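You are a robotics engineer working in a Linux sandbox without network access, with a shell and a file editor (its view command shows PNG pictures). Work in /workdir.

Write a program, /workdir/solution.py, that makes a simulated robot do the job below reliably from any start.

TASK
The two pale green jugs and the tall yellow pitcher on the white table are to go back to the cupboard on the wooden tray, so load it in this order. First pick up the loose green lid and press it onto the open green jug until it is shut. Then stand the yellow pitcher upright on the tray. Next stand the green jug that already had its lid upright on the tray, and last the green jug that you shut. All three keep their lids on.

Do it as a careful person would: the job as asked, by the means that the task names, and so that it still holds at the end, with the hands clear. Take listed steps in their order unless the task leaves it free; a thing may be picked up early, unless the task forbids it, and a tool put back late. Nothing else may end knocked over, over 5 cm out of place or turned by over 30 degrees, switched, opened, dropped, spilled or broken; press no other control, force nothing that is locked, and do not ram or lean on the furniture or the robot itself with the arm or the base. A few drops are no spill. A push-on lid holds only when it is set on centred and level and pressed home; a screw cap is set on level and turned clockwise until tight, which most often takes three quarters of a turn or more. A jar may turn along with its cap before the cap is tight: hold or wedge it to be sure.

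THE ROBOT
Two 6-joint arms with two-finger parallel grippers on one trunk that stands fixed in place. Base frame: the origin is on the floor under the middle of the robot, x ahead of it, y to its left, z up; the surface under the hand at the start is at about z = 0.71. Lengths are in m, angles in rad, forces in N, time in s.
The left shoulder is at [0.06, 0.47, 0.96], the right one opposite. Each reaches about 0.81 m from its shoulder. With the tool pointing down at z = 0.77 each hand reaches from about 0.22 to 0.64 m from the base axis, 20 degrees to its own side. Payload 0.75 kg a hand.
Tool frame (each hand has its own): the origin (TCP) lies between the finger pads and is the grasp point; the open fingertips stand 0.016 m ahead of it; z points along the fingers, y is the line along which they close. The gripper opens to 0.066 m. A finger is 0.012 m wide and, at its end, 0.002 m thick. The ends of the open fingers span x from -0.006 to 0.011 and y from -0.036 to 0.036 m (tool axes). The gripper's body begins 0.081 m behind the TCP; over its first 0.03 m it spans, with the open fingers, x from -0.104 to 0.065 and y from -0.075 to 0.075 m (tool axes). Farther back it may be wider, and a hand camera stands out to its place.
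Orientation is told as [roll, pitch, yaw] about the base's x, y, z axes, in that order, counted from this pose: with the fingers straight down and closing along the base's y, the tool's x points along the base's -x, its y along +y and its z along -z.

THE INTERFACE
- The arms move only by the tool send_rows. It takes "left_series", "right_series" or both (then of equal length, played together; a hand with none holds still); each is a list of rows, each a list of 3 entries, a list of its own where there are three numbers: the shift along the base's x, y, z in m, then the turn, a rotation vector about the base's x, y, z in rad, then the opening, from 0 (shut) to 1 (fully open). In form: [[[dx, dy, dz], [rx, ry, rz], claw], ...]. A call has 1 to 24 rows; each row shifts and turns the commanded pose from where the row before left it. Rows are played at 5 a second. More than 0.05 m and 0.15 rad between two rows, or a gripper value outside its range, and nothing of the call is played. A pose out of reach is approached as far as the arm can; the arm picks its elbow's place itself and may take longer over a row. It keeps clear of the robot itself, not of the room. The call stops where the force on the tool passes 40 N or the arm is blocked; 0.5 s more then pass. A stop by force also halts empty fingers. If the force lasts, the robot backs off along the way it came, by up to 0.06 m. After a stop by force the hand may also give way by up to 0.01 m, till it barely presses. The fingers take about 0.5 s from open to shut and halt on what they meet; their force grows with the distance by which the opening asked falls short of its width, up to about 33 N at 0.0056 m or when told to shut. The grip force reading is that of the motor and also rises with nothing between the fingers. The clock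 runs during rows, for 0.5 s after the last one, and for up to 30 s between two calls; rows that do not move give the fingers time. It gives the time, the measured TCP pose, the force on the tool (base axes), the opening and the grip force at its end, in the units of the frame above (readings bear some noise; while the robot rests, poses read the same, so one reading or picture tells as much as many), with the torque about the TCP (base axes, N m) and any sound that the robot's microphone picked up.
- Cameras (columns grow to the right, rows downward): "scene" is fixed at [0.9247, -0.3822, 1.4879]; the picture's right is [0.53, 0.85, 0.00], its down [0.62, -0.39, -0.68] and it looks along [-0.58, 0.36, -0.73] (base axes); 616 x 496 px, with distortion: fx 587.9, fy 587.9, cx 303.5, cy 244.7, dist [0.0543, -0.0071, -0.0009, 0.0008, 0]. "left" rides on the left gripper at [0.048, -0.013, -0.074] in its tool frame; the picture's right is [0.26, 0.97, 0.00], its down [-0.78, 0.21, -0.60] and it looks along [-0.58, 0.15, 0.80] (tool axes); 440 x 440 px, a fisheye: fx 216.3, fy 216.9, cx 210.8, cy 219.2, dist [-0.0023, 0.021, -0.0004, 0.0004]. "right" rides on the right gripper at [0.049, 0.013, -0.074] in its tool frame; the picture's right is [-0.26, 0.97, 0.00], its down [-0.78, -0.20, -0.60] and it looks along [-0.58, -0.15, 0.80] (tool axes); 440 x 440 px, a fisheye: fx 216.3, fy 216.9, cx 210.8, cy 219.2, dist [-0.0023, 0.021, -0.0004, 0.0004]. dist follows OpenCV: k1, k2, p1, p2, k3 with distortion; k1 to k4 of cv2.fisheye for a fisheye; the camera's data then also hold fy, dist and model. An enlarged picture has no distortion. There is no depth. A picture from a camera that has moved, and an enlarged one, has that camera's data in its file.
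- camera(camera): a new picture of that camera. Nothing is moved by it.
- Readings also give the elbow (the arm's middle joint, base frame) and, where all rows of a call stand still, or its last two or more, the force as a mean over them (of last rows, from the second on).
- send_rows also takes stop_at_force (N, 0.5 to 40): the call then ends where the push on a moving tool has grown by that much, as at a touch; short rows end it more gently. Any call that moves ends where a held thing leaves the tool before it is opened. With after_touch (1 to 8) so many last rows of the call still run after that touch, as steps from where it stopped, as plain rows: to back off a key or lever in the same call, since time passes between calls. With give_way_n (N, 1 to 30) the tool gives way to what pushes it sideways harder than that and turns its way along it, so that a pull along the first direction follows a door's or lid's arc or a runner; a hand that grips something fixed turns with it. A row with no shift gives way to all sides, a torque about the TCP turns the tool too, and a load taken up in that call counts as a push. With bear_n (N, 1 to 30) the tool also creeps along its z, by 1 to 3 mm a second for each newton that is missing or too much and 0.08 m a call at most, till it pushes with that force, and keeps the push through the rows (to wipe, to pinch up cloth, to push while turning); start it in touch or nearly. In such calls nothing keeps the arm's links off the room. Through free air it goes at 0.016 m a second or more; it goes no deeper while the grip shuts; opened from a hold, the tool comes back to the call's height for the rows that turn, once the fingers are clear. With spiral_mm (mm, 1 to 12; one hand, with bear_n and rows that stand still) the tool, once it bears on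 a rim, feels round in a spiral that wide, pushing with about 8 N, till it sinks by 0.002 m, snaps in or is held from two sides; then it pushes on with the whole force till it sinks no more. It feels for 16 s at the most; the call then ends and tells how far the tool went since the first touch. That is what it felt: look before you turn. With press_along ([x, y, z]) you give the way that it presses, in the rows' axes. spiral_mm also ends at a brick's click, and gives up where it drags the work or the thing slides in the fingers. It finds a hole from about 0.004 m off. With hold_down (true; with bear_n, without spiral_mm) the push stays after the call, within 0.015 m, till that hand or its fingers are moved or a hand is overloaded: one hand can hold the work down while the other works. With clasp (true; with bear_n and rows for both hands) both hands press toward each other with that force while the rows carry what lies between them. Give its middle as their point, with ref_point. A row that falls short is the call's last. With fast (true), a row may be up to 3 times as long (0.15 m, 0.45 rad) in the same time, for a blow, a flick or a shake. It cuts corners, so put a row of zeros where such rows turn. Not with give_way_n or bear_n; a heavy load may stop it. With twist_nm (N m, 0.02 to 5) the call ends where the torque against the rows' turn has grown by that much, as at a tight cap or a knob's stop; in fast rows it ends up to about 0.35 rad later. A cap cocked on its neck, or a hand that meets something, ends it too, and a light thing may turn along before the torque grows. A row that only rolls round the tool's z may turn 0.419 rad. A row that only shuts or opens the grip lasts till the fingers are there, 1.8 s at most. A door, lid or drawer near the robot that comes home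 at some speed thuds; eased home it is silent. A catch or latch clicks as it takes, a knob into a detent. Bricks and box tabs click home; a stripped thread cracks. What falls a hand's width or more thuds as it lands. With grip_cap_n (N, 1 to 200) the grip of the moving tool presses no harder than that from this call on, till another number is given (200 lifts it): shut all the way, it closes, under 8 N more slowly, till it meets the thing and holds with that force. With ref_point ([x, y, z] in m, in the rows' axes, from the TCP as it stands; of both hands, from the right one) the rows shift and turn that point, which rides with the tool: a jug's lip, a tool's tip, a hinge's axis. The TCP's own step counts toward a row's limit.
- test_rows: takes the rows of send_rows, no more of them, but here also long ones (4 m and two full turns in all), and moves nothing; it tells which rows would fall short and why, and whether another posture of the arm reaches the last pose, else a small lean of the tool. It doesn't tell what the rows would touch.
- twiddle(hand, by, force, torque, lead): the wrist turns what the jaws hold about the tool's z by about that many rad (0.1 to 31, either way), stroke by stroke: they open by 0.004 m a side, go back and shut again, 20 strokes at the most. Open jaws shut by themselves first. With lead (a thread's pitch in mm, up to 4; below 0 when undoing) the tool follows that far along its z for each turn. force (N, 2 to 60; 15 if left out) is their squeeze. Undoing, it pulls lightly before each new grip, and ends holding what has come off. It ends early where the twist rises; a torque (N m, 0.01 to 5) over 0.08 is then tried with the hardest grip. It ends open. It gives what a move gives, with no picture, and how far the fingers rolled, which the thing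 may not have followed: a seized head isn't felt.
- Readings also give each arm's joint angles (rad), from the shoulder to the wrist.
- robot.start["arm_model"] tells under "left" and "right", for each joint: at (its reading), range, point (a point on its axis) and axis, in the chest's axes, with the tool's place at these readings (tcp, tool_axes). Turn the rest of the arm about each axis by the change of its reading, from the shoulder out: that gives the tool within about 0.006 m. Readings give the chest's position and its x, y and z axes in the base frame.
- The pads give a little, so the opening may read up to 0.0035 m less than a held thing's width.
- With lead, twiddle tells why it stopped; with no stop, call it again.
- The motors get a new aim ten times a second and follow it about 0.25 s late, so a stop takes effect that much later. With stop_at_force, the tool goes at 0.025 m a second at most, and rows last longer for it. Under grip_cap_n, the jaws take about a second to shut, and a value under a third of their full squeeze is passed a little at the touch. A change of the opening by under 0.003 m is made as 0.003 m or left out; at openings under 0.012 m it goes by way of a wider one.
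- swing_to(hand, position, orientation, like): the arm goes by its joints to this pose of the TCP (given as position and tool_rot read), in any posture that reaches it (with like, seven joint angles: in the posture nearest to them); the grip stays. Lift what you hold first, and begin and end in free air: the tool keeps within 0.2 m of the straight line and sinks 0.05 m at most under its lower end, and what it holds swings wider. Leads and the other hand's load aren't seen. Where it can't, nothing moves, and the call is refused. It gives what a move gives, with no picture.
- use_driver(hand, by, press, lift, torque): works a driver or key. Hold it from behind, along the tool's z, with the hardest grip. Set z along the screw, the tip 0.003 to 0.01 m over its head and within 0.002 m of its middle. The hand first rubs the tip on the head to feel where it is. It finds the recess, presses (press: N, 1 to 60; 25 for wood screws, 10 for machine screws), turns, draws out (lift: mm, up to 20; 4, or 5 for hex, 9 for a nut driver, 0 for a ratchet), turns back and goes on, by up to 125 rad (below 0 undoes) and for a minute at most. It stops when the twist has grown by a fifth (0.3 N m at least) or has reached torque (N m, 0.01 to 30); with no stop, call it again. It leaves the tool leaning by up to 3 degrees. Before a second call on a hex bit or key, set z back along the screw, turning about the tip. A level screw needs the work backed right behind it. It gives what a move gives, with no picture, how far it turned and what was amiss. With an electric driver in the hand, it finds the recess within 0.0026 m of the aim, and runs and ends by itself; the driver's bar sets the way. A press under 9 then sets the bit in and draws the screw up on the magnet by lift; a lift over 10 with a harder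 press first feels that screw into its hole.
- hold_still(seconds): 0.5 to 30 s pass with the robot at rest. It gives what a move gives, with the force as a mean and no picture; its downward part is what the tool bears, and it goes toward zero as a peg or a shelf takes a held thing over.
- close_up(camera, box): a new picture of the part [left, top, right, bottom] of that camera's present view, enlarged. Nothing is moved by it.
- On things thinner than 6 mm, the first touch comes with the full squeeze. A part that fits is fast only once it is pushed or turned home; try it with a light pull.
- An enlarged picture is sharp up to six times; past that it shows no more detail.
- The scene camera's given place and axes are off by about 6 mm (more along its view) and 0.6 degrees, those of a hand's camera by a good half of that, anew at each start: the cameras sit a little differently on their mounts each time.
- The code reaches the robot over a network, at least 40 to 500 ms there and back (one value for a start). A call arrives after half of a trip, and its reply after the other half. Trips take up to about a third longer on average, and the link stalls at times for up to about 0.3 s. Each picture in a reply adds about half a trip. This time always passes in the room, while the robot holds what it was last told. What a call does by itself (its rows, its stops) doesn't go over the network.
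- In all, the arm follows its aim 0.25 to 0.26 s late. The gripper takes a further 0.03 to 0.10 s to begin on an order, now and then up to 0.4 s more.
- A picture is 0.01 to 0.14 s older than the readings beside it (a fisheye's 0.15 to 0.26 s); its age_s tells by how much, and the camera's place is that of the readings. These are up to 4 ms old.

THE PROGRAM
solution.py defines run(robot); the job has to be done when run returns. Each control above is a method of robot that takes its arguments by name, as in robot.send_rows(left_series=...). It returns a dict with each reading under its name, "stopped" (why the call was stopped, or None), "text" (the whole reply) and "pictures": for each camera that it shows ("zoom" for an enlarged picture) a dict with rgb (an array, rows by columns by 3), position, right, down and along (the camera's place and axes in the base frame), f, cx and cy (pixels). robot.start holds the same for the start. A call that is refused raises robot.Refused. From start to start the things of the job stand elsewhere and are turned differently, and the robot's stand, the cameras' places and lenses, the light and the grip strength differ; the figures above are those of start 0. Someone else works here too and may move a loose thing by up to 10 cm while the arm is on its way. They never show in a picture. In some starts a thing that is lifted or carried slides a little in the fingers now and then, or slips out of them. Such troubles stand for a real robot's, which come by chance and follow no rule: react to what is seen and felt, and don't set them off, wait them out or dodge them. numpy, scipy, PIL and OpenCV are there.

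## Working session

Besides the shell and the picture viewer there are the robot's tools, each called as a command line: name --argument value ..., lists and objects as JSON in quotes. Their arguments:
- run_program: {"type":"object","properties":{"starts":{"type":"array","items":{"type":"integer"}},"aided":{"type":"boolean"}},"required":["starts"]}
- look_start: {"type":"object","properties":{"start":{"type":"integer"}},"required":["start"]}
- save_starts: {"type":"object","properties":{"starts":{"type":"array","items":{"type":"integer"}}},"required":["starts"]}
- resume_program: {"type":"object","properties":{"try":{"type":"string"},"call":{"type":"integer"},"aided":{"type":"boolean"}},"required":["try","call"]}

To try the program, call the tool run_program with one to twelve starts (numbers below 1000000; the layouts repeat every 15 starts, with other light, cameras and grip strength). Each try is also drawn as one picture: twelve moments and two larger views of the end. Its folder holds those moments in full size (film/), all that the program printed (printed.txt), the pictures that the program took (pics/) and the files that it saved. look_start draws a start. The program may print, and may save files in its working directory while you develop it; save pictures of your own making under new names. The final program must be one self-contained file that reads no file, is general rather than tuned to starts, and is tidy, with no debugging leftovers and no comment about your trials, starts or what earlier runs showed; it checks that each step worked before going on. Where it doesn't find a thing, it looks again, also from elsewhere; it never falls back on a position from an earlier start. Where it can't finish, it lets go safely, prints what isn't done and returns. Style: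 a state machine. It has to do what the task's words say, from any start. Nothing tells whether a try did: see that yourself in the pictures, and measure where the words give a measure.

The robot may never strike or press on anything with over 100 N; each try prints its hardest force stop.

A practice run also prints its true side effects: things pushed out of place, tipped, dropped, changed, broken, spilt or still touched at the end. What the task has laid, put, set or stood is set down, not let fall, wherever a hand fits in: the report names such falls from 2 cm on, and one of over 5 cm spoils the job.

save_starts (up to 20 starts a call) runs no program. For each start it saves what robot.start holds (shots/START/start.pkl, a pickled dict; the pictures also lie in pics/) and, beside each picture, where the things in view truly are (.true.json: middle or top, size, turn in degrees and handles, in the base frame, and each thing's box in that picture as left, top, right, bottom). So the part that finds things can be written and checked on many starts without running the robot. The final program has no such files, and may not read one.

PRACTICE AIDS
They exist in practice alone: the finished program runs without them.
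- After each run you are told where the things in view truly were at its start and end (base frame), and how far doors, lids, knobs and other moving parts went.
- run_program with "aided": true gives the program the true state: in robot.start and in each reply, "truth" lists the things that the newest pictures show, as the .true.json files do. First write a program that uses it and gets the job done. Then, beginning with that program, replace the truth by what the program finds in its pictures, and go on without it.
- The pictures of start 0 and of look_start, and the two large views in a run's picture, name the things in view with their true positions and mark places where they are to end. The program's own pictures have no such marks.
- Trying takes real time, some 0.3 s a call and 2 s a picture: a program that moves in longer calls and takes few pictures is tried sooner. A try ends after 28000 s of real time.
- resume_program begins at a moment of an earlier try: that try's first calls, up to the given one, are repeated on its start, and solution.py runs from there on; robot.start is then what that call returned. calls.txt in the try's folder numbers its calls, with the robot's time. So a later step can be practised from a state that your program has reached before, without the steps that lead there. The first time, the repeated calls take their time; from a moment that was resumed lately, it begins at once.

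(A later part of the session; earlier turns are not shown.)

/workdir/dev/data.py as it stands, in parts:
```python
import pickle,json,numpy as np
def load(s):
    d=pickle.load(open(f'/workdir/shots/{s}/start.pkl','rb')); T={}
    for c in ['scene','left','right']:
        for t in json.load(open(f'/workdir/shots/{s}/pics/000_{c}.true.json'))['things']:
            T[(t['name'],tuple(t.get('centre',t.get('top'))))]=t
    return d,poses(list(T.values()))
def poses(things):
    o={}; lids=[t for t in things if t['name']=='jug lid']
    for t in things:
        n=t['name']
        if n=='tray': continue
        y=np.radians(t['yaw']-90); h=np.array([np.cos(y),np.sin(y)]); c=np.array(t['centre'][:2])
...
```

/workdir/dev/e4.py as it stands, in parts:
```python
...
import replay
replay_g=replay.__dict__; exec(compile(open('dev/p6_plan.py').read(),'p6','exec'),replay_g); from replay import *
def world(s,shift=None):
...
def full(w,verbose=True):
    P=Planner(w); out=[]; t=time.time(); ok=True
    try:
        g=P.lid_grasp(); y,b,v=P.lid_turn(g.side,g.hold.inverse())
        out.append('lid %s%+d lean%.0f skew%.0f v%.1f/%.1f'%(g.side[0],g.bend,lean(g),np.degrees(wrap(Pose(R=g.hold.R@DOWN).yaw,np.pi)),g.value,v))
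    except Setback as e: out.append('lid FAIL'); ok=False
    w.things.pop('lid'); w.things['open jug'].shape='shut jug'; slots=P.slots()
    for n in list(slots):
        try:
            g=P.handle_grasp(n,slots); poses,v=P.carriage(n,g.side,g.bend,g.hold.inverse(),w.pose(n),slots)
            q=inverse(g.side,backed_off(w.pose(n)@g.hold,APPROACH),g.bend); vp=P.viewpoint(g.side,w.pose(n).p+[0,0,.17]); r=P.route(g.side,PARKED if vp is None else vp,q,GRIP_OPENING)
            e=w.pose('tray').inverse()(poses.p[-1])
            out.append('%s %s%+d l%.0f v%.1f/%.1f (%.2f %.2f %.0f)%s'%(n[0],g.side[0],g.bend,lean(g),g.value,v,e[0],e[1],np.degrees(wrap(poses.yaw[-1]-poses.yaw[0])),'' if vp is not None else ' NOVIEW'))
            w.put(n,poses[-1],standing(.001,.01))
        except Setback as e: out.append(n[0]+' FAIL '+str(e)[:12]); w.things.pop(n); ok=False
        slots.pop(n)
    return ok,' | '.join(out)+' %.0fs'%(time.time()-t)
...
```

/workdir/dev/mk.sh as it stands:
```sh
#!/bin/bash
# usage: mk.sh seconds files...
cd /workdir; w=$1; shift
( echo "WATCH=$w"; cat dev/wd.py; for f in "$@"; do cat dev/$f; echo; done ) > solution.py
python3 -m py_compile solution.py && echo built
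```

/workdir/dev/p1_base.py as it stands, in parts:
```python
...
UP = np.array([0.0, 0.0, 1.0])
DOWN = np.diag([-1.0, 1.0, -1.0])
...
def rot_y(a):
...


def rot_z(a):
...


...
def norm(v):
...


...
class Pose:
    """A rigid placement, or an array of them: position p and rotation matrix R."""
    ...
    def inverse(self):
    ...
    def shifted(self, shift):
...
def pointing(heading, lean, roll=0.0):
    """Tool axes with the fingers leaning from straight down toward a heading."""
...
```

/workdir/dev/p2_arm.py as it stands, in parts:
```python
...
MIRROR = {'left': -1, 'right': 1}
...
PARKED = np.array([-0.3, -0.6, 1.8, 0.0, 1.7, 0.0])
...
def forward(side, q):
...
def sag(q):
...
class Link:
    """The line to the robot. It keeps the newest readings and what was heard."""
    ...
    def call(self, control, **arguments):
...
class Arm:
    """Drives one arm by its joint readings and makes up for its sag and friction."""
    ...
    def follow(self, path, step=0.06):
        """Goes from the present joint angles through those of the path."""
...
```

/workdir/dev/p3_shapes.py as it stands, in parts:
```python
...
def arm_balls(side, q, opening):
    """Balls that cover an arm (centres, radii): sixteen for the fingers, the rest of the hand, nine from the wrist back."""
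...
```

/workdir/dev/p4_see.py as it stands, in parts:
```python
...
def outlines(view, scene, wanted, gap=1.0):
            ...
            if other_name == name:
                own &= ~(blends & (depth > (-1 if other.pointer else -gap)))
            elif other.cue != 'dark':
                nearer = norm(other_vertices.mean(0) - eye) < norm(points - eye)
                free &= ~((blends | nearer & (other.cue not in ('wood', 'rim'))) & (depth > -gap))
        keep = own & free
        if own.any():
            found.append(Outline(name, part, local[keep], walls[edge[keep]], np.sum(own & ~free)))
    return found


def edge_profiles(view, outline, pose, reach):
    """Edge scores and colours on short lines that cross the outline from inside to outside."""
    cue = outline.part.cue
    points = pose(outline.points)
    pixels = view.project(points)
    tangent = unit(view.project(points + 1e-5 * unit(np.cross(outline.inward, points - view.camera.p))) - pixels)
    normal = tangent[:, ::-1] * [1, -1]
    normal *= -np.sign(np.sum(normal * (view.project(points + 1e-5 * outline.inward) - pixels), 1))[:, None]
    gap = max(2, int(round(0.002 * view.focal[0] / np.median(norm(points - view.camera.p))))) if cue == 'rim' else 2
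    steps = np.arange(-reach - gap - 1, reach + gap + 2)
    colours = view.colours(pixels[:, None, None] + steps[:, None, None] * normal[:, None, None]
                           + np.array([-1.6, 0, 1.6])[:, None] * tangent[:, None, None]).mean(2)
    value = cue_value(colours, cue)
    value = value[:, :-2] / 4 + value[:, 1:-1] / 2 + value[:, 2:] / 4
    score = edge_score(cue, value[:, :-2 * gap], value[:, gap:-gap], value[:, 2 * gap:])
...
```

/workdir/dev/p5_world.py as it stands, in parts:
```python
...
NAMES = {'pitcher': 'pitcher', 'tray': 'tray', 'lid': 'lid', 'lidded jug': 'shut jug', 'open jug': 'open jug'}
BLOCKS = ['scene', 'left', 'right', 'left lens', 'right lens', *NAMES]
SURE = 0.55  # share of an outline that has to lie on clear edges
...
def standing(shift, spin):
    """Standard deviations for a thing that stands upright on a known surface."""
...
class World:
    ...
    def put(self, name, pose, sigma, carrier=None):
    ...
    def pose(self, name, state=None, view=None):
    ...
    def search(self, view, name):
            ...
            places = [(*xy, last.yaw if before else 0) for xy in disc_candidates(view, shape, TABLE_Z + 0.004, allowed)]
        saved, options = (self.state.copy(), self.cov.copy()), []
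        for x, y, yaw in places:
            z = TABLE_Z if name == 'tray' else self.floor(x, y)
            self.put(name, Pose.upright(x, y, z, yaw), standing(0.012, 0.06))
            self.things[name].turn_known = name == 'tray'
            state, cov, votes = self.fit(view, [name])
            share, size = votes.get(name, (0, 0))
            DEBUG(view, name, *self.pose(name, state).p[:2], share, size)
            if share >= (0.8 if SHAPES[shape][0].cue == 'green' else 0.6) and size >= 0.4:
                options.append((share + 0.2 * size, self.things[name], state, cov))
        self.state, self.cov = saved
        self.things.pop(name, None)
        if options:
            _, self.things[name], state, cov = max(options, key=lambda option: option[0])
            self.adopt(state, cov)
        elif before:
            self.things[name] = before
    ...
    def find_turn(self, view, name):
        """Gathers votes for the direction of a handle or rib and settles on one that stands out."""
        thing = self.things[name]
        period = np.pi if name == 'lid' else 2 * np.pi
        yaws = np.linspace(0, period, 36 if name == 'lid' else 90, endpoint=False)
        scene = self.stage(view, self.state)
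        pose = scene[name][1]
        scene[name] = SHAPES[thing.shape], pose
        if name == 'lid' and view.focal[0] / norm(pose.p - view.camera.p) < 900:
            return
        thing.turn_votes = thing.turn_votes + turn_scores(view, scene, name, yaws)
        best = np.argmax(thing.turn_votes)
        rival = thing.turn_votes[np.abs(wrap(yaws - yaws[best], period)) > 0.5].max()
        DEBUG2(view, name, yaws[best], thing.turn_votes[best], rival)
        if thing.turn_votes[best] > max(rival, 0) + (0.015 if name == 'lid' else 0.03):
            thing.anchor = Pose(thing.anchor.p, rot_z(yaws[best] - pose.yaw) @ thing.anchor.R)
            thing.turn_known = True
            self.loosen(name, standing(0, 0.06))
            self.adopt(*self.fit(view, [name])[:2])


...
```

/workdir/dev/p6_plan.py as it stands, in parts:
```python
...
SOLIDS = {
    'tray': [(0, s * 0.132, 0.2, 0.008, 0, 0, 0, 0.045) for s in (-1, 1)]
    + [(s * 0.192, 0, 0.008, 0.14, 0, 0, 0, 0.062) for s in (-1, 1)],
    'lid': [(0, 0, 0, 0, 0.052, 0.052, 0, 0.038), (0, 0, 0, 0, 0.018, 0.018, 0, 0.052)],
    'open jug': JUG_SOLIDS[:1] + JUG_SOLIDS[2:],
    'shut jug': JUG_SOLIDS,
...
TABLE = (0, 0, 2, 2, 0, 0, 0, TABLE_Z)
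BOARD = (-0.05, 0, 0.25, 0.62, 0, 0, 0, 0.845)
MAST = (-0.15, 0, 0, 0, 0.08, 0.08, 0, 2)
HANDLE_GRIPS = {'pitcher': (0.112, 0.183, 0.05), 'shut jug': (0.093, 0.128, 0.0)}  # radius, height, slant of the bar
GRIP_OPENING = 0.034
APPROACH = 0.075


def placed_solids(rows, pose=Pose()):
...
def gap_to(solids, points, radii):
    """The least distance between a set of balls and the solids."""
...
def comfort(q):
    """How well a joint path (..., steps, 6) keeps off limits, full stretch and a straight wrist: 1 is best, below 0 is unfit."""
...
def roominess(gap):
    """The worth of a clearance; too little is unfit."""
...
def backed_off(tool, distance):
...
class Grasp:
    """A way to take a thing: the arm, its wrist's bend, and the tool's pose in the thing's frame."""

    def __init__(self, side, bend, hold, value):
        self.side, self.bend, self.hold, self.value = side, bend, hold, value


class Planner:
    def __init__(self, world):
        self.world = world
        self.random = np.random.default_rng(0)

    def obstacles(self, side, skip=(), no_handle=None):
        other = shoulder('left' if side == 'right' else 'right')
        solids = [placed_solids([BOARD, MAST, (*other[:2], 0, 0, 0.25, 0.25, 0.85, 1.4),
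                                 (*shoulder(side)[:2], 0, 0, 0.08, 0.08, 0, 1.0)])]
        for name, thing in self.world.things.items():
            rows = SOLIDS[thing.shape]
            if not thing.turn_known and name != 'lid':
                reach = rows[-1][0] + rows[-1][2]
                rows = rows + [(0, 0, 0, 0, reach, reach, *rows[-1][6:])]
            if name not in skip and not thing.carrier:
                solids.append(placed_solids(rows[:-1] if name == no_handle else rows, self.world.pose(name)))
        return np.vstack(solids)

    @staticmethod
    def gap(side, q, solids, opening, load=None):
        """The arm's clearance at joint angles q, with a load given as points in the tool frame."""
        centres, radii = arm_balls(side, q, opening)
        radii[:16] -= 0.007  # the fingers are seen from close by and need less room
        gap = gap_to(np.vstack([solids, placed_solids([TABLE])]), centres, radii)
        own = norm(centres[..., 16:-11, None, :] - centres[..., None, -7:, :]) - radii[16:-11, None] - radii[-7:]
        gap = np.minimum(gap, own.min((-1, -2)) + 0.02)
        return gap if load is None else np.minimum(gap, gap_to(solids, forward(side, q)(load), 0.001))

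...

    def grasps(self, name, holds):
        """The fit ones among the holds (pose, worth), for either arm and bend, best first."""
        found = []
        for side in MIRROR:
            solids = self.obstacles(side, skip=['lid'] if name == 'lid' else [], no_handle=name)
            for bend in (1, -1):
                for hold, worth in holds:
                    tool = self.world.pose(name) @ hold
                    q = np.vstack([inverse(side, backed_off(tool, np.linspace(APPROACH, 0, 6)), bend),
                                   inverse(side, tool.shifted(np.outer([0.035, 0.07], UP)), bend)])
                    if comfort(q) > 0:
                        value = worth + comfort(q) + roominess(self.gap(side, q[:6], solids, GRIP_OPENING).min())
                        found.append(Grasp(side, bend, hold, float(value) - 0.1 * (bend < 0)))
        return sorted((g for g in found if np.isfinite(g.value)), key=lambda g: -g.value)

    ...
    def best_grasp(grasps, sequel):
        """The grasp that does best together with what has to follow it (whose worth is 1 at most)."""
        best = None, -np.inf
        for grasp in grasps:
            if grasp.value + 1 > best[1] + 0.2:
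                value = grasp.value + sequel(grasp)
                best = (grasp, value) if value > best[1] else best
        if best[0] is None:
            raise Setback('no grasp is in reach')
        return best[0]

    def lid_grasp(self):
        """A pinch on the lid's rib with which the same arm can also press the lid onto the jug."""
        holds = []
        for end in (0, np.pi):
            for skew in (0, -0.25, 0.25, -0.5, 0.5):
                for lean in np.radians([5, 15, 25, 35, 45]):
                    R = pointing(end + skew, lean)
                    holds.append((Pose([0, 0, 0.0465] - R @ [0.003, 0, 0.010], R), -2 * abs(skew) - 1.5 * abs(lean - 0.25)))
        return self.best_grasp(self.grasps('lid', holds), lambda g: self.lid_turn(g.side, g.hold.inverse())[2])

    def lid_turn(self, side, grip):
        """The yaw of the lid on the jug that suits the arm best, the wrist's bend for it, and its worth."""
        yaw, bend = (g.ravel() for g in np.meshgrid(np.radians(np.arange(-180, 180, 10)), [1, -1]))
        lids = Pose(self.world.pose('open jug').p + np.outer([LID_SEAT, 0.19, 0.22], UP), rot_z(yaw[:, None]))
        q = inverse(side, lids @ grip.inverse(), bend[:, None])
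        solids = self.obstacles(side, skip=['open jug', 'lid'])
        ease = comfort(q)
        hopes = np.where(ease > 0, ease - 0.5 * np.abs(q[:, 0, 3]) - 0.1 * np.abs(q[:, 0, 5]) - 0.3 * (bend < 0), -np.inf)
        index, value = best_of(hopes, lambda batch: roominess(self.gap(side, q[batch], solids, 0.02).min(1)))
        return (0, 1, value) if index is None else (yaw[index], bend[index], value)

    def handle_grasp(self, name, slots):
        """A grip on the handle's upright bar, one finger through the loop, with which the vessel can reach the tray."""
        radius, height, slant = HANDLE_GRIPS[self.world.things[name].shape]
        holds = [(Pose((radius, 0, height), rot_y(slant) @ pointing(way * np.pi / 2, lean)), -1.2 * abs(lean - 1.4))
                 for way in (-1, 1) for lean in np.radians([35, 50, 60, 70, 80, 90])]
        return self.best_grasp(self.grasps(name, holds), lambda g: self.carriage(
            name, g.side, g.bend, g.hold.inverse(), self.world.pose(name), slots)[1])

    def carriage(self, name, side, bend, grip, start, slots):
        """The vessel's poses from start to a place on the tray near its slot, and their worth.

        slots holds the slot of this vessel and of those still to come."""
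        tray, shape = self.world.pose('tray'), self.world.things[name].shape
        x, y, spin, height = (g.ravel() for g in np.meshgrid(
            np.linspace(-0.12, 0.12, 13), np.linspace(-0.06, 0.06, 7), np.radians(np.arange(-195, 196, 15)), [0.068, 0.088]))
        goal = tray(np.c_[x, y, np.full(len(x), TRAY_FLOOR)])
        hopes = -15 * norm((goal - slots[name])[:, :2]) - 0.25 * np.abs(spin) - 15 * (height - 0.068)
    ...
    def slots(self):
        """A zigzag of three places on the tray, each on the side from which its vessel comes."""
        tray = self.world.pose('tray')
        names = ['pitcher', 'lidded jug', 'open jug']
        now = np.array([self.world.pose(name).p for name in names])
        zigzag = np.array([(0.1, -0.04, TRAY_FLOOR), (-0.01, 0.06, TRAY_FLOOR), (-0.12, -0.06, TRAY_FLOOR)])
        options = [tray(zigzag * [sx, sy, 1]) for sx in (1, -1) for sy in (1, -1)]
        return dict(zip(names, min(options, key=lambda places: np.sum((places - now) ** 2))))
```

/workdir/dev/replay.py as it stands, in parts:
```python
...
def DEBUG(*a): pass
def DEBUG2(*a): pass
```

```bash
cd /workdir; export OMP_NUM_THREADS=1; python3 - <<'EOF'
p='dev/p5_world.py'; s=open(p).read()
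s=s.replace("            DEBUG(view, name, *self.pose(name, state).p[:2], share, size)\n","")
s=s.replace("        DEBUG2(view, name, yaws[best], thing.turn_votes[best], rival)\n","")
open(p,'w').write(s)
p='dev/p6_plan.py'; s=open(p).read()
s=s.replace('''    """A way to take a thing: the arm, its wrist's bend, and the tool's pose in the thing's frame."""

    def __init__(self, side, bend, hold, value):
        self.side, self.bend, self.hold, self.value = side, bend, hold, value
''','''    """A way to take a thing with one arm and bend of its wrist.

    hold is the tool's pose in the thing's frame as the fingers arrive; grip is the thing's pose in the tool frame
    once they have shut and squared it up."""

    def __init__(self, side, bend, hold, grip, value):
        self.side, self.bend, self.hold, self.grip, self.value = side, bend, hold, grip, value
''')
a=s.index("    def grasps(self"); b=s.index("    @staticmethod\n    def best_grasp")
s=s[:a]+'''    def grasps(self, name, pivot, holds):
        """The fit ones among the holds (pose, worth), also skewed about the pivot, for either arm and bend; best first."""
        found = []
        solids = {side: self.obstacles(side, skip=['lid'] if name == 'lid' else [], no_handle=name) for side in MIRROR}
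        for side, bend, skew, (square, worth) in product(MIRROR, (1, -1), (0, -0.2, 0.2, -0.4, 0.4, -0.55, 0.55), holds):
            hold = Pose(pivot, rot_z(skew)) @ square.shifted(-pivot)
            tool = self.world.pose(name) @ hold
            q = np.vstack([inverse(side, backed_off(tool, np.linspace(APPROACH, 0, 6)), bend),
                           inverse(side, tool.shifted(np.outer([0.035, 0.07], UP)), bend)])
            ease = comfort(q)
            if ease > 0:
                room = roominess(self.gap(side, q[:6], solids[side], GRIP_OPENING).min())
                value = worth + ease + room - 4 * abs(skew) - 0.1 * (bend < 0)
                found.append(Grasp(side, bend, hold, square.inverse(), float(value)))
        return sorted((g for g in found if np.isfinite(g.value)), key=lambda g: -g.value)

'''+s[b:]
a=s.index("        holds = []\n        for end in"); b=s.index("    def lid_turn")
s=s[:a]+'''        rib = np.array([0, 0, 0.0465])
        holds = [(Pose(rib - pointing(end, lean) @ [0.003, 0, 0.010], pointing(end, lean)), -1.5 * abs(lean - 0.25))
                 for end, lean in product((0, np.pi), np.radians([5, 15, 25, 35, 45]))]
        return self.best_grasp(self.grasps('lid', rib, holds), lambda g: self.lid_turn(g.side, g.grip)[2])

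'''+s[b:]
a=s.index("        holds = [(Pose((radius, 0, height)"); b=s.index("    def carriage")
s=s[:a]+'''        bar = np.array([radius, 0, height])
        holds = [(Pose(bar, rot_y(slant) @ pointing(way * np.pi / 2, lean, roll)), -1.2 * abs(lean - 1.3) - ROLL_COST * (roll == 0))
                 for way, lean, roll in product((-1, 1), np.radians([35, 50, 60, 70, 80, 90]), (0, np.pi))]
        return self.best_grasp(self.grasps(name, bar, holds), lambda g: self.carriage(
            name, g.side, g.bend, g.grip, self.world.pose(name) @ g.hold @ g.grip, slots)[1])

'''+s[b:]
s=s.replace("APPROACH = 0.075\n","APPROACH = 0.075\nROLL_COST = 0.5\n")
s=s.replace("MAST = (","UNEXPLORED = (0.6, 0, 0.4, 0.8, 0, 0, 0, 0.96)\nMAST = (")
s=s.replace('''        for name, thing in self.world.things.items():
            rows = SOLIDS''','''        if any(name not in self.world.things for name in VESSELS):
            solids.append(placed_solids([UNEXPLORED]))
        for name, thing in self.world.things.items():
            rows = SOLIDS''')
s=s.replace("""        names = ['pitcher', 'lidded jug', 'open jug']
        now = np.array([self.world.pose(name).p for name in names])""","""        now = np.array([self.world.pose(name).p for name in VESSELS])""").replace("dict(zip(names, min(","dict(zip(VESSELS, min(")
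open(p,'w').write(s)
p='dev/p5_world.py'; s=open(p).read()
s=s.replace("BLOCKS = [","VESSELS = ['pitcher', 'lidded jug', 'open jug']  # in the order of loading\nBLOCKS = [")
open(p,'w').write(s)
p='dev/p1_base.py'; s=open(p).read()
s="from enum import Enum\nfrom itertools import product\n\n"+s
open(p,'w').write(s)
p='dev/e4.py'; s=open(p).read()
s=s.replace("g.hold.inverse())\n","g.grip)\n").replace("g.hold.inverse(),w.pose(n),slots","g.grip,w.pose(n)@g.hold@g.grip,slots")
s=s.replace("'%s %s%+d l%.0f v%.1f/%.1f (%.2f %.2f %.0f)%s'%(n[0],g.side[0],g.bend,lean(g),","'%s %s%+d l%.0f%s s%.0f v%.1f/%.1f (%.2f %.2f %.0f)%s'%(n[0],g.side[0],g.bend,lean(g),'U' if g.hold.R[2,0]>0 else 'd',np.degrees((g.hold@g.grip).yaw),")
s=s.replace("w.things.pop(n); ok=False","w.put(n,Pose(slots[n]),standing(.001,.01)); ok=False")
open(p,'w').write(s)
EOF
python3 dev/e4.py
```

```text
0 lid r+1 lean15 skew0 v0.9/1.0 | p r+1 l70U s0 v-0.2/-0.2 (0.10 -0.04 15) | l l+1 l50U s23 v-1.7/0.2 (-0.02 0.06 60) | o r+1 l70U s0 v-0.3/-0.0 (-0.10 -0.06 60) 7s
1 lid r+1 lean15 skew0 v1.0/1.0 | p r+1 l70U s0 v-0.3/-0.3 (0.10 -0.04 15) | l l-1 l80d s-11 v-0.8/0.3 (-0.02 0.06 30) | o r+1 l70U s0 v-0.3/0.3 (-0.12 -0.06 0) 9s
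2 lid l+1 lean45 skew11 v-1.8/0.6 | p r+1 l80U s0 v-0.2/-0.1 (0.10 -0.04 30) | l l-1 l80d s0 v-0.7/-0.1 (-0.02 0.06 0) | o l+1 l70d s11 v-0.7/-0.1 (-0.10 -0.06 45) 6s
3 lid r+1 lean15 skew0 v0.8/1.0 | p r+1 l70U s0 v-0.2/-0.2 (0.10 -0.04 15) | l l+1 l80U s0 v-0.0/0.5 (-0.02 0.06 0) | o r+1 l70U s0 v-0.3/0.3 (-0.12 -0.06 0) 8s
4 lid r+1 lean15 skew0 v1.0/1.0 | p r+1 l70U s0 v-0.3/-0.3 (0.10 -0.04 15) | l l+1 l70U s0 v-0.3/0.4 (-0.02 0.06 -15) | o r+1 l70U s0 v-0.3/0.3 (-0.12 -0.06 0) 8s
5 lid r+1 lean15 skew0 v1.0/1.0 | p r+1 l70U s0 v-0.2/-0.2 (0.10 -0.04 15) | l l-1 l80d s0 v-0.7/0.3 (-0.02 0.06 15) | o r+1 l70U s0 v-0.3/0.3 (-0.12 -0.06 0) 8s
6 lid r+1 lean15 skew0 v0.9/1.0 | p r+1 l70U s0 v-0.2/-0.2 (0.10 -0.04 15) | l l+1 l80U s0 v-0.0/0.5 (-0.02 0.06 0) | o r+1 l70U s0 v-0.3/-0.0 (-0.10 -0.06 60) 8s
7 lid l+1 lean25 skew0 v0.7/0.5 | p r-1 l80d s0 v-1.0/-0.0 (0.10 -0.04 30) | l l+1 l80d s0 v-0.6/0.4 (-0.02 0.06 0) | o l+1 l70d s0 v-0.9/0.3 (-0.12 -0.06 0) 5s
8 lid r+1 lean15 skew0 v1.0/1.0 | p r+1 l70U s0 v-0.3/-0.3 (0.10 -0.04 15) | l l-1 l70d s-23 v-1.4/0.3 (-0.02 0.06 45) | o r+1 l70U s0 v-0.3/0.3 (-0.12 -0.06 0) 8s
9 lid r+1 lean15 skew0 v1.0/1.0 | p r+1 l70U s0 v-0.3/-0.3 (0.10 -0.04 15) | l l+1 l70U s11 v-0.3/0.3 (-0.02 0.06 30) | o r+1 l70U s0 v-0.3/0.3 (-0.12 -0.06 0) 8s
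10 lid r+1 lean15 skew0 v1.0/1.0 | p r+1 l70U s0 v-0.2/-0.2 (0.10 -0.04 15) | l l+1 l35U s-32 v-2.3/0.2 (-0.02 0.06 -90) | o r+1 l70U s0 v-0.3/0.3 (-0.12 -0.06 0) 9s
11 lid l+1 lean25 skew0 v0.7/0.4 | p r-1 l80d s0 v-1.0/-0.0 (0.10 -0.04 30) | l FAIL no grasp is  | o l+1 l70d s0 v-0.9/0.3 (-0.12 -0.06 0) 4s
12 lid r+1 lean15 skew0 v1.0/1.0 | p r+1 l70U s0 v-0.3/-0.3 (0.10 -0.04 15) | l l-1 l70d s11 v-0.8/-0.4 (-0.02 0.06 -120) | o r+1 l70U s0 v-0.3/0.3 (-0.12 -0.06 0) 19s
13 lid r+1 lean15 skew0 v1.0/1.0 | p r+1 l70U s0 v-0.3/-0.3 (0.10 -0.04 15) | l l+1 l80U s0 v-0.0/0.4 (-0.02 0.06 30) | o r+1 l70U s0 v-0.3/0.3 (-0.12 -0.06 0) 9s
14 lid r+1 lean15 skew0 v1.0/1.0 | p r+1 l70U s0 v-0.3/-0.2 (0.10 -0.04 30) | l l+1 l70U s0 v-0.5/0.3 (-0.02 0.06 60) | o r+1 l80U s0 v-0.0/-0.2 (-0.08 -0.06 45) 9s
```

```bash
cd /workdir; export OMP_NUM_THREADS=1; cat > dev/e5.py <<'EOF'
from e4 import *
w=world(11); w.things.pop('lid'); w.things['open jug'].shape='shut jug'
P=Planner(w); slots=P.slots(); w.put('pitcher',Pose(slots['pitcher'],rot_z(2.8)),standing(.001,.01)); slots.pop('pitcher')
name='lidded jug'; radius,height,slant=HANDLE_GRIPS['shut jug']; bar=np.array([radius,0,height])
side='left'; solids=P.obstacles(side,no_handle=name)
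for skew,lean_,roll,bend in product((0.4,0.55),(50,70,80),(0,np.pi),(1,-1)):
    sq=Pose(bar,pointing(-np.pi/2,np.radians(lean_),roll)); hold=Pose(bar,rot_z(skew))@sq.shifted(-bar); tool=w.pose(name)@hold
    q=np.vstack([inverse(side,backed_off(tool,np.linspace(APPROACH,0,6)),bend),inverse(side,tool.shifted(np.outer([0.035,0.07],UP)),bend)])
    c=comfort(q)
    if c>0:
        C,r=arm_balls(side,q[:6],GRIP_OPENING); S=np.vstack([solids,placed_solids([TABLE])])
        G=np.array([[gap_to(S[j:j+1],C[:,i:i+1],r[i:i+1]).min() for j in range(len(S))] for i in range(len(r))]); i,j=np.unravel_index(G.argmin(),G.shape)
        print(skew,lean_,round(roll),bend,'c%.2f gap %.1f ball %d solid %d'%(c,G.min()*1e3,i,j),np.round(q[5],2),P.carriage(name,side,bend,sq.inverse(),w.pose(name)@hold@sq.inverse(),slots)[1])
print(len(solids))
EOF
python3 dev/e5.py
```

```text
0.4 70 0 1 c0.11 gap -15.3 ball 12 solid 12 [-0.04  1.14  0.86  1.49  0.78 -1.83] -0.39315205003187587
0.4 70 0 -1 c0.11 gap -15.3 ball 12 solid 12 [-0.04  1.14  0.86 -1.65 -0.78  1.31] -0.39315205003187587
0.4 70 3 1 c0.11 gap -15.3 ball 15 solid 12 [-0.04  1.14  0.86  1.49  0.78  1.31] -0.43990854632228776
0.4 70 3 -1 c0.11 gap -15.3 ball 15 solid 12 [-0.04  1.14  0.86 -1.65 -0.78 -1.83] -0.43990854632228776
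0.55 50 0 1 c0.47 gap -26.6 ball 12 solid 12 [ 0.03  1.07  0.79  0.79  0.68 -1.1 ] -0.07036372416026654
0.55 50 0 -1 c0.47 gap -26.6 ball 12 solid 12 [ 0.03  1.07  0.79 -2.35 -0.68  2.04] -0.07036372416026654
0.55 50 3 1 c0.47 gap -26.6 ball 15 solid 12 [0.03 1.07 0.79 0.79 0.68 2.04] -0.07036372416026654
0.55 50 3 -1 c0.47 gap -26.6 ball 15 solid 12 [ 0.03  1.07  0.79 -2.35 -0.68 -1.1 ] -0.07036372416026654
0.55 70 0 1 c0.52 gap -27.4 ball 16 solid 12 [-0.    1.06  1.03  1.69  0.62 -1.98] -0.02017354998765586
0.55 70 0 -1 c0.52 gap -27.4 ball 16 solid 12 [-0.    1.06  1.03 -1.45 -0.62  1.16] -0.02017354998765586
0.55 70 3 1 c0.52 gap -27.4 ball 25 solid 12 [-0.    1.06  1.03  1.69  0.62  1.16] -0.02017354998765586
0.55 70 3 -1 c0.52 gap -27.4 ball 25 solid 12 [-0.    1.06  1.03 -1.45 -0.62 -1.98] -0.02017354998765586
0.55 80 0 1 c0.26 gap -23.4 ball 12 solid 12 [-0.02  1.11  1.05  2.01  0.74 -2.27] -0.2757653054582902
0.55 80 0 -1 c0.26 gap -23.4 ball 12 solid 12 [-0.02  1.11  1.05 -1.13 -0.74  0.87] -0.21014158035873792
0.55 80 3 1 c0.26 gap -23.4 ball 15 solid 12 [-0.02  1.11  1.05  2.01  0.74  0.87] -0.5107689276932461
0.55 80 3 -1 c0.26 gap -23.4 ball 15 solid 12 [-0.02  1.11  1.05 -1.13 -0.74 -2.27] -0.5107689276932461
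19
```

```bash
cd /workdir; export OMP_NUM_THREADS=1; cat > /tmp/l.py <<'EOF'
import sys,json; sys.path.insert(0,'dev')
import data,numpy as np
for s in range(15):
    T={}
    for c in ['scene','left','right']:
        for t in json.load(open(f'/workdir/shots/{s}/pics/000_{c}.true.json'))['things']:
            T[(t['name'],tuple(t.get('centre',t.get('top'))))]=t
    T=list(T.values()); o=[]
    for l in T:
        if l['name'] in('jug lid','pitcher lid') and l['centre'][2]>0.85:
            j=min([t for t in T if t['name'] in('jug','pitcher')],key=lambda t:np.linalg.norm(np.array(t['centre'][:2])-l['centre'][:2]))
            o.append('%s %.0f'%(l['name'],(l['yaw']-j['yaw']+180)%360-180))
    print(s,sorted(o),end='; ')
print(); print([ (t['name'],t['size']) for t in T])
EOF
python3 /tmp/l.py; cat dev/probe7.py dev/t2.py | head -40
```

```text
0 ['jug lid 0', 'pitcher lid 0']; 1 ['jug lid 0', 'pitcher lid 0']; 2 ['jug lid 0', 'pitcher lid 0']; 3 ['jug lid 0', 'pitcher lid 0']; 4 ['jug lid 0', 'pitcher lid 0']; 5 ['jug lid 0', 'pitcher lid 0']; 6 ['jug lid 0', 'pitcher lid 0']; 7 ['jug lid 0', 'pitcher lid 0']; 8 ['jug lid 0', 'pitcher lid 0']; 9 ['jug lid 0', 'pitcher lid 0']; 10 ['jug lid 0', 'pitcher lid 0']; 11 ['jug lid 0', 'pitcher lid 0']; 12 ['jug lid 0', 'pitcher lid 0']; 13 ['jug lid 0', 'pitcher lid 0']; 14 ['jug lid 0', 'pitcher lid 0']; 
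[('jug', [0.106, 0.155, 0.173]), ('pitcher', [0.138, 0.193, 0.232]), ('tray', [0.368, 0.248]), ('jug', [0.106, 0.155, 0.173]), ('jug lid', [0.105, 0.105, 0.052]), ('jug lid', [0.105, 0.105, 0.052]), ('wooden tray', [0.4, 0.28, 0.062]), ('pitcher lid', [0.138, 0.138, 0.05])]
def main(b):
    park=np.array([-0.3,-0.6,1.8,0,1.7,0])
    for a in(b.left,b.right):
        q0=a.q; q=q0.copy(); q[1:]=park[1:]
        for q1 in (q,park):
            q0=a.q; n=int(np.abs(q1-q0).max()/0.1)+1; a.follow([q0+(q1-q0)*(j+1)/n for j in range(n)])
    b.call('camera',camera='scene')
    for t in b.last['truth']:
        if t['name'] in('jug','pitcher','wooden tray') or (t['name']=='jug lid' and t['centre'][2]<0.8):
            look(b,np.array(t['centre'])+[0,0,0.01],max(t['size'])*0.7)
def run(robot):
    LOG.append(('start',{},robot.start))
    try: main(robot)
    finally: dump()
def main(robot):
    np.set_printoptions(precision=1)
    link=Link(robot); L,R=Arm(link,'left'),Arm(link,'right'); rng=np.random.default_rng(1)
    for a in (L,R):
        q=a.joints; q[1:]=PARKED[1:]; a.follow(np.array([q,PARKED]),0.14)
    a=R
    raw=lambda:np.delete(a.reading('joint angles'),2)
    def holds(tag,n=3):
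        p0,q0=a.read_pose,raw()
        for i in range(n):
            link.call('hold_still',seconds=0.5); print(tag,'hold',a.read_pose.offset_from(p0)*1000,(raw()-q0)*1000)
    T=Pose((0.42,-0.2,1.05),pointing(0.3,0.3)); a.follow(inverse('right',T,1),0.12); holds('far')
    for d in ([0,0,-.002],)*10+([0.001,0,0],)*10+([0,0,0],)*3:
        p0,q0=a.read_pose,raw(); a.send([[d,[0,0,0],1.0]]); print(np.array(d)*1000,a.read_pose.offset_from(p0)*1000,(raw()-q0)*1000); holds('   ',1)
```

```bash
cd /workdir; export OMP_NUM_THREADS=1; python3 - <<'EOF'
p='dev/p6_plan.py'; s=open(p).read()
s=s.replace("def grasps(self, name, pivot, holds):","def grasps(self, name, pivot, holds, **exempt):")
s=s.replace("self.obstacles(side, skip=['lid'] if name == 'lid' else [], no_handle=name) for side in MIRROR}","self.obstacles(side, **exempt) for side in MIRROR}")
s=s.replace("        return sorted((g for g in found if np.isfinite(g.value)), key=lambda g: -g.value)\n",'''        return found

    def rib_grasps(self, name, worth=0):
        """Pinches on the rib of a lid."""
        rib = RIB_HEIGHTS[self.world.things[name].shape] * UP
        axes = [(pointing(self.ribs[name] + end, lean), lean) for end, lean in product((0, np.pi), np.radians([5, 15, 25, 35, 45]))]
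        holds = [(Pose(rib - R @ [0.003, 0, 0.010], R), worth - 1.5 * abs(lean - 0.25)) for R, lean in axes]
        return self.grasps(name, rib, holds, skip=[name])

    def handle_grasps(self, name):
        """Grips on the handle's upright bar, with one finger through the loop."""
        radius, height, slant = HANDLE_GRIPS[self.world.things[name].shape]
        bar = np.array([radius, 0, height])
        holds = [(Pose(bar, rot_y(slant) @ pointing(way * np.pi / 2, lean, roll)), -1.2 * abs(lean - 1.3) - ROLL_COST * (roll == 0))
                 for way, lean, roll in product((-1, 1), np.radians([35, 50, 60, 70, 80, 90]), (0, np.pi))]
        return self.grasps(name, bar, holds, no_handle=name)
''')
s=s.replace("for either arm and bend; best first.","for either arm and bend.")
s=s.replace("        for grasp in grasps:\n","        for grasp in sorted(grasps, key=lambda g: -g.value):\n")
a=s.index("        rib = np.array([0, 0, 0.0465])"); b=s.index("    def lid_turn")
s=s[:a]+"        return self.best_grasp(self.rib_grasps('lid'), lambda g: self.lid_turn(g.side, g.grip)[2])\n\n"+s[b:]
a=s.index("    def handle_grasp(self"); b=s.index("    def carriage")
s=s[:a]+'''    def vessel_grasp(self, name, slots):
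        """A grasp with which the vessel can reach the tray: by the handle, or by the lid where that is out of reach."""
        return self.best_grasp(self.handle_grasps(name) + self.rib_grasps(name, -4), lambda g: self.carriage(
            name, g.side, g.bend, g.grip, self.world.pose(name) @ g.hold @ g.grip, slots)[1])

'''+s[b:]
s=s.replace("GRIP_OPENING = 0.034","RIB_HEIGHTS = {'lid': 0.0465, 'shut jug': LID_SEAT + 0.0465, 'pitcher': 0.2505}\nGRIP_OPENING = 0.034")
s=s.replace("        self.random = np.random.default_rng(0)\n","        self.random = np.random.default_rng(0)\n        self.ribs = {'lid': 0.0, 'lidded jug': 0.0, 'open jug': 0.0, 'pitcher': 1.13}  # each rib's yaw on its thing\n")
open(p,'w').write(s)
p='dev/e4.py'; s=open(p).read()
s=s.replace("handle_grasp","vessel_grasp")
open(p,'w').write(s)
EOF
cat > /tmp/e.py <<'EOF'
import sys; sys.path.insert(0,'dev')
from e4 import *
for s in (0,10,11): print(s,full(world(s))[1])
EOF
python3 /tmp/e.py
cat > dev/t3.py <<'EOF'
def main(robot):
    np.set_printoptions(precision=2)
    link=Link(robot); L,R=Arm(link,'left'),Arm(link,'right')
    for a in (L,R):
        q=a.joints; q[1:]=PARKED[1:]; a.follow(np.array([q,PARKED]),0.14)
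    a=R
    for base in ([0.3,-0.2,1.7,0.5,0.3,-0.5],[0.5,-0.3,2.0,-0.9,0.3,1.5],[0.1,0.1,1.5,0.0,0.3,0.2]):
        q=np.array(base); a.follow(q,0.12); print('at',a.joints-q,link.readings['time'])
        for rep in range(2):
            q[4]*=-1; a.follow(q,0.12); print(' rows flip',a.joints-q,link.readings['time'])
        for rep in range(2):
            q[4]*=-1; T=forward('right',q+sag(q))
            try: r=link.call('swing_to',hand='right',position=T.p.tolist(),orientation=Rotation.from_matrix(T.R@DOWN).as_euler('xyz').tolist(),like=np.insert(q,2,0).tolist()); a.command=q+sag(q)
            except Setback as e: print(e); q[4]*=-1
            print(' swing flip',a.joints-q,link.readings['time'],r['stopped'])
def run(robot):
    main(robot)
EOF
dev/mk.sh 200 p1_base.py p2_arm.py t3.py
```

```text
0 lid r+1 lean15 skew0 v0.9/1.0 | p r+1 l70U s0 v-0.2/-0.2 (0.10 -0.04 15) | l l+1 l50U s23 v-1.7/0.2 (-0.02 0.06 60) | o r+1 l70U s0 v-0.3/-0.0 (-0.10 -0.06 60) 8s
10 lid r+1 lean15 skew0 v1.0/1.0 | p r+1 l70U s0 v-0.2/-0.2 (0.10 -0.04 15) | l l+1 l35U s-32 v-2.3/0.2 (-0.02 0.06 -90) | o r+1 l70U s0 v-0.3/0.3 (-0.12 -0.06 0) 9s
11 lid l+1 lean25 skew0 v0.7/0.4 | p r-1 l80d s0 v-1.0/-0.0 (0.10 -0.04 30) | l l+1 l45d s0 v-3.8/0.2 (-0.02 0.06 -30) | o l+1 l70d s0 v-0.9/0.3 (-0.12 -0.06 0) 5s
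built
```

run_program --starts '[0]' --aided true

```text
start 0: the program ran to its end; ended at 46 s after 19 calls; force stops 0; side effects: none; picture: runs/013_start0/film.png
truly, at the start (base frame, m): jug middle [0.38, -0.235, 0.797], turned -90.0 degrees; pitcher middle [0.589, -0.225, 0.826], turned -90.0 degrees; tray top [0.49, -0.005, 0.719], turned 0.0 degrees; jug middle [0.35, 0.243, 0.797], turned 164.0 degrees; jug lid middle [0.344, 0.224, 0.882], turned 164.0 degrees; jug lid middle [0.43, -0.005, 0.745], turned -90.0 degrees; pitcher lid middle [0.61, -0.225, 0.938], turned -90.0 degrees; wooden tray middle [0.49, -0.005, 0.741], turned 0.0 degrees
truly, at the end (base frame, m): jug middle [0.38, -0.235, 0.797], turned -90.0 degrees; pitcher middle [0.589, -0.225, 0.826], turned -90.0 degrees; tray top [0.49, -0.005, 0.719], turned 0.0 degrees; jug middle [0.35, 0.243, 0.797], turned 164.0 degrees; pitcher lid middle [0.61, -0.225, 0.938], turned -90.0 degrees; jug lid middle [0.344, 0.224, 0.882], turned 164.0 degrees
at [-0.01  0.01 -0.01 -0.03  0.    0.03] 18.2
 rows flip [ 0.01  0.01 -0.    0.08 -0.01 -0.08] 20.5
 rows flip [-0.   -0.    0.   -0.06 -0.01  0.06] 22.6
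 swing flip [-0.   -0.    0.    0.01  0.   -0.01] 24.1 None
 swing flip [ 0.   -0.    0.   -0.03 -0.    0.02] 25.5 None
at [-0.    0.03 -0.01  0.03  0.01 -0.03] 28.9
 rows flip [ 3.56e-03  2.81e-05  4.79e-03  3.59e-04 -9.72e-03 -1.16e-03] 31.1
 rows flip [-5.17e-05 -4.58e-03  1.04e-03  1.17e-03  7.07e-03 -9.90e-04] 33.2
 swing flip [ 0.   -0.    0.    0.01  0.01 -0.01] 34.7 None
 swing flip [ 0.   -0.   -0.   -0.01 -0.    0.01] 36.2 None
at [ 0.    0.01  0.01  0.01  0.01 -0.02] 39.0
 rows flip [-0.    0.01  0.   -0.01  0.    0.01] 41.1
 rows flip [ 0.    0.01 -0.01  0.01 -0.   -0.  ] 43.1
 swing flip [ 0.    0.01 -0.01 -0.01  0.02  0.01] 44.5 None
 swing flip [ 0.    0.   -0.01 -0.02 -0.01  0.01] 46.0 None
```

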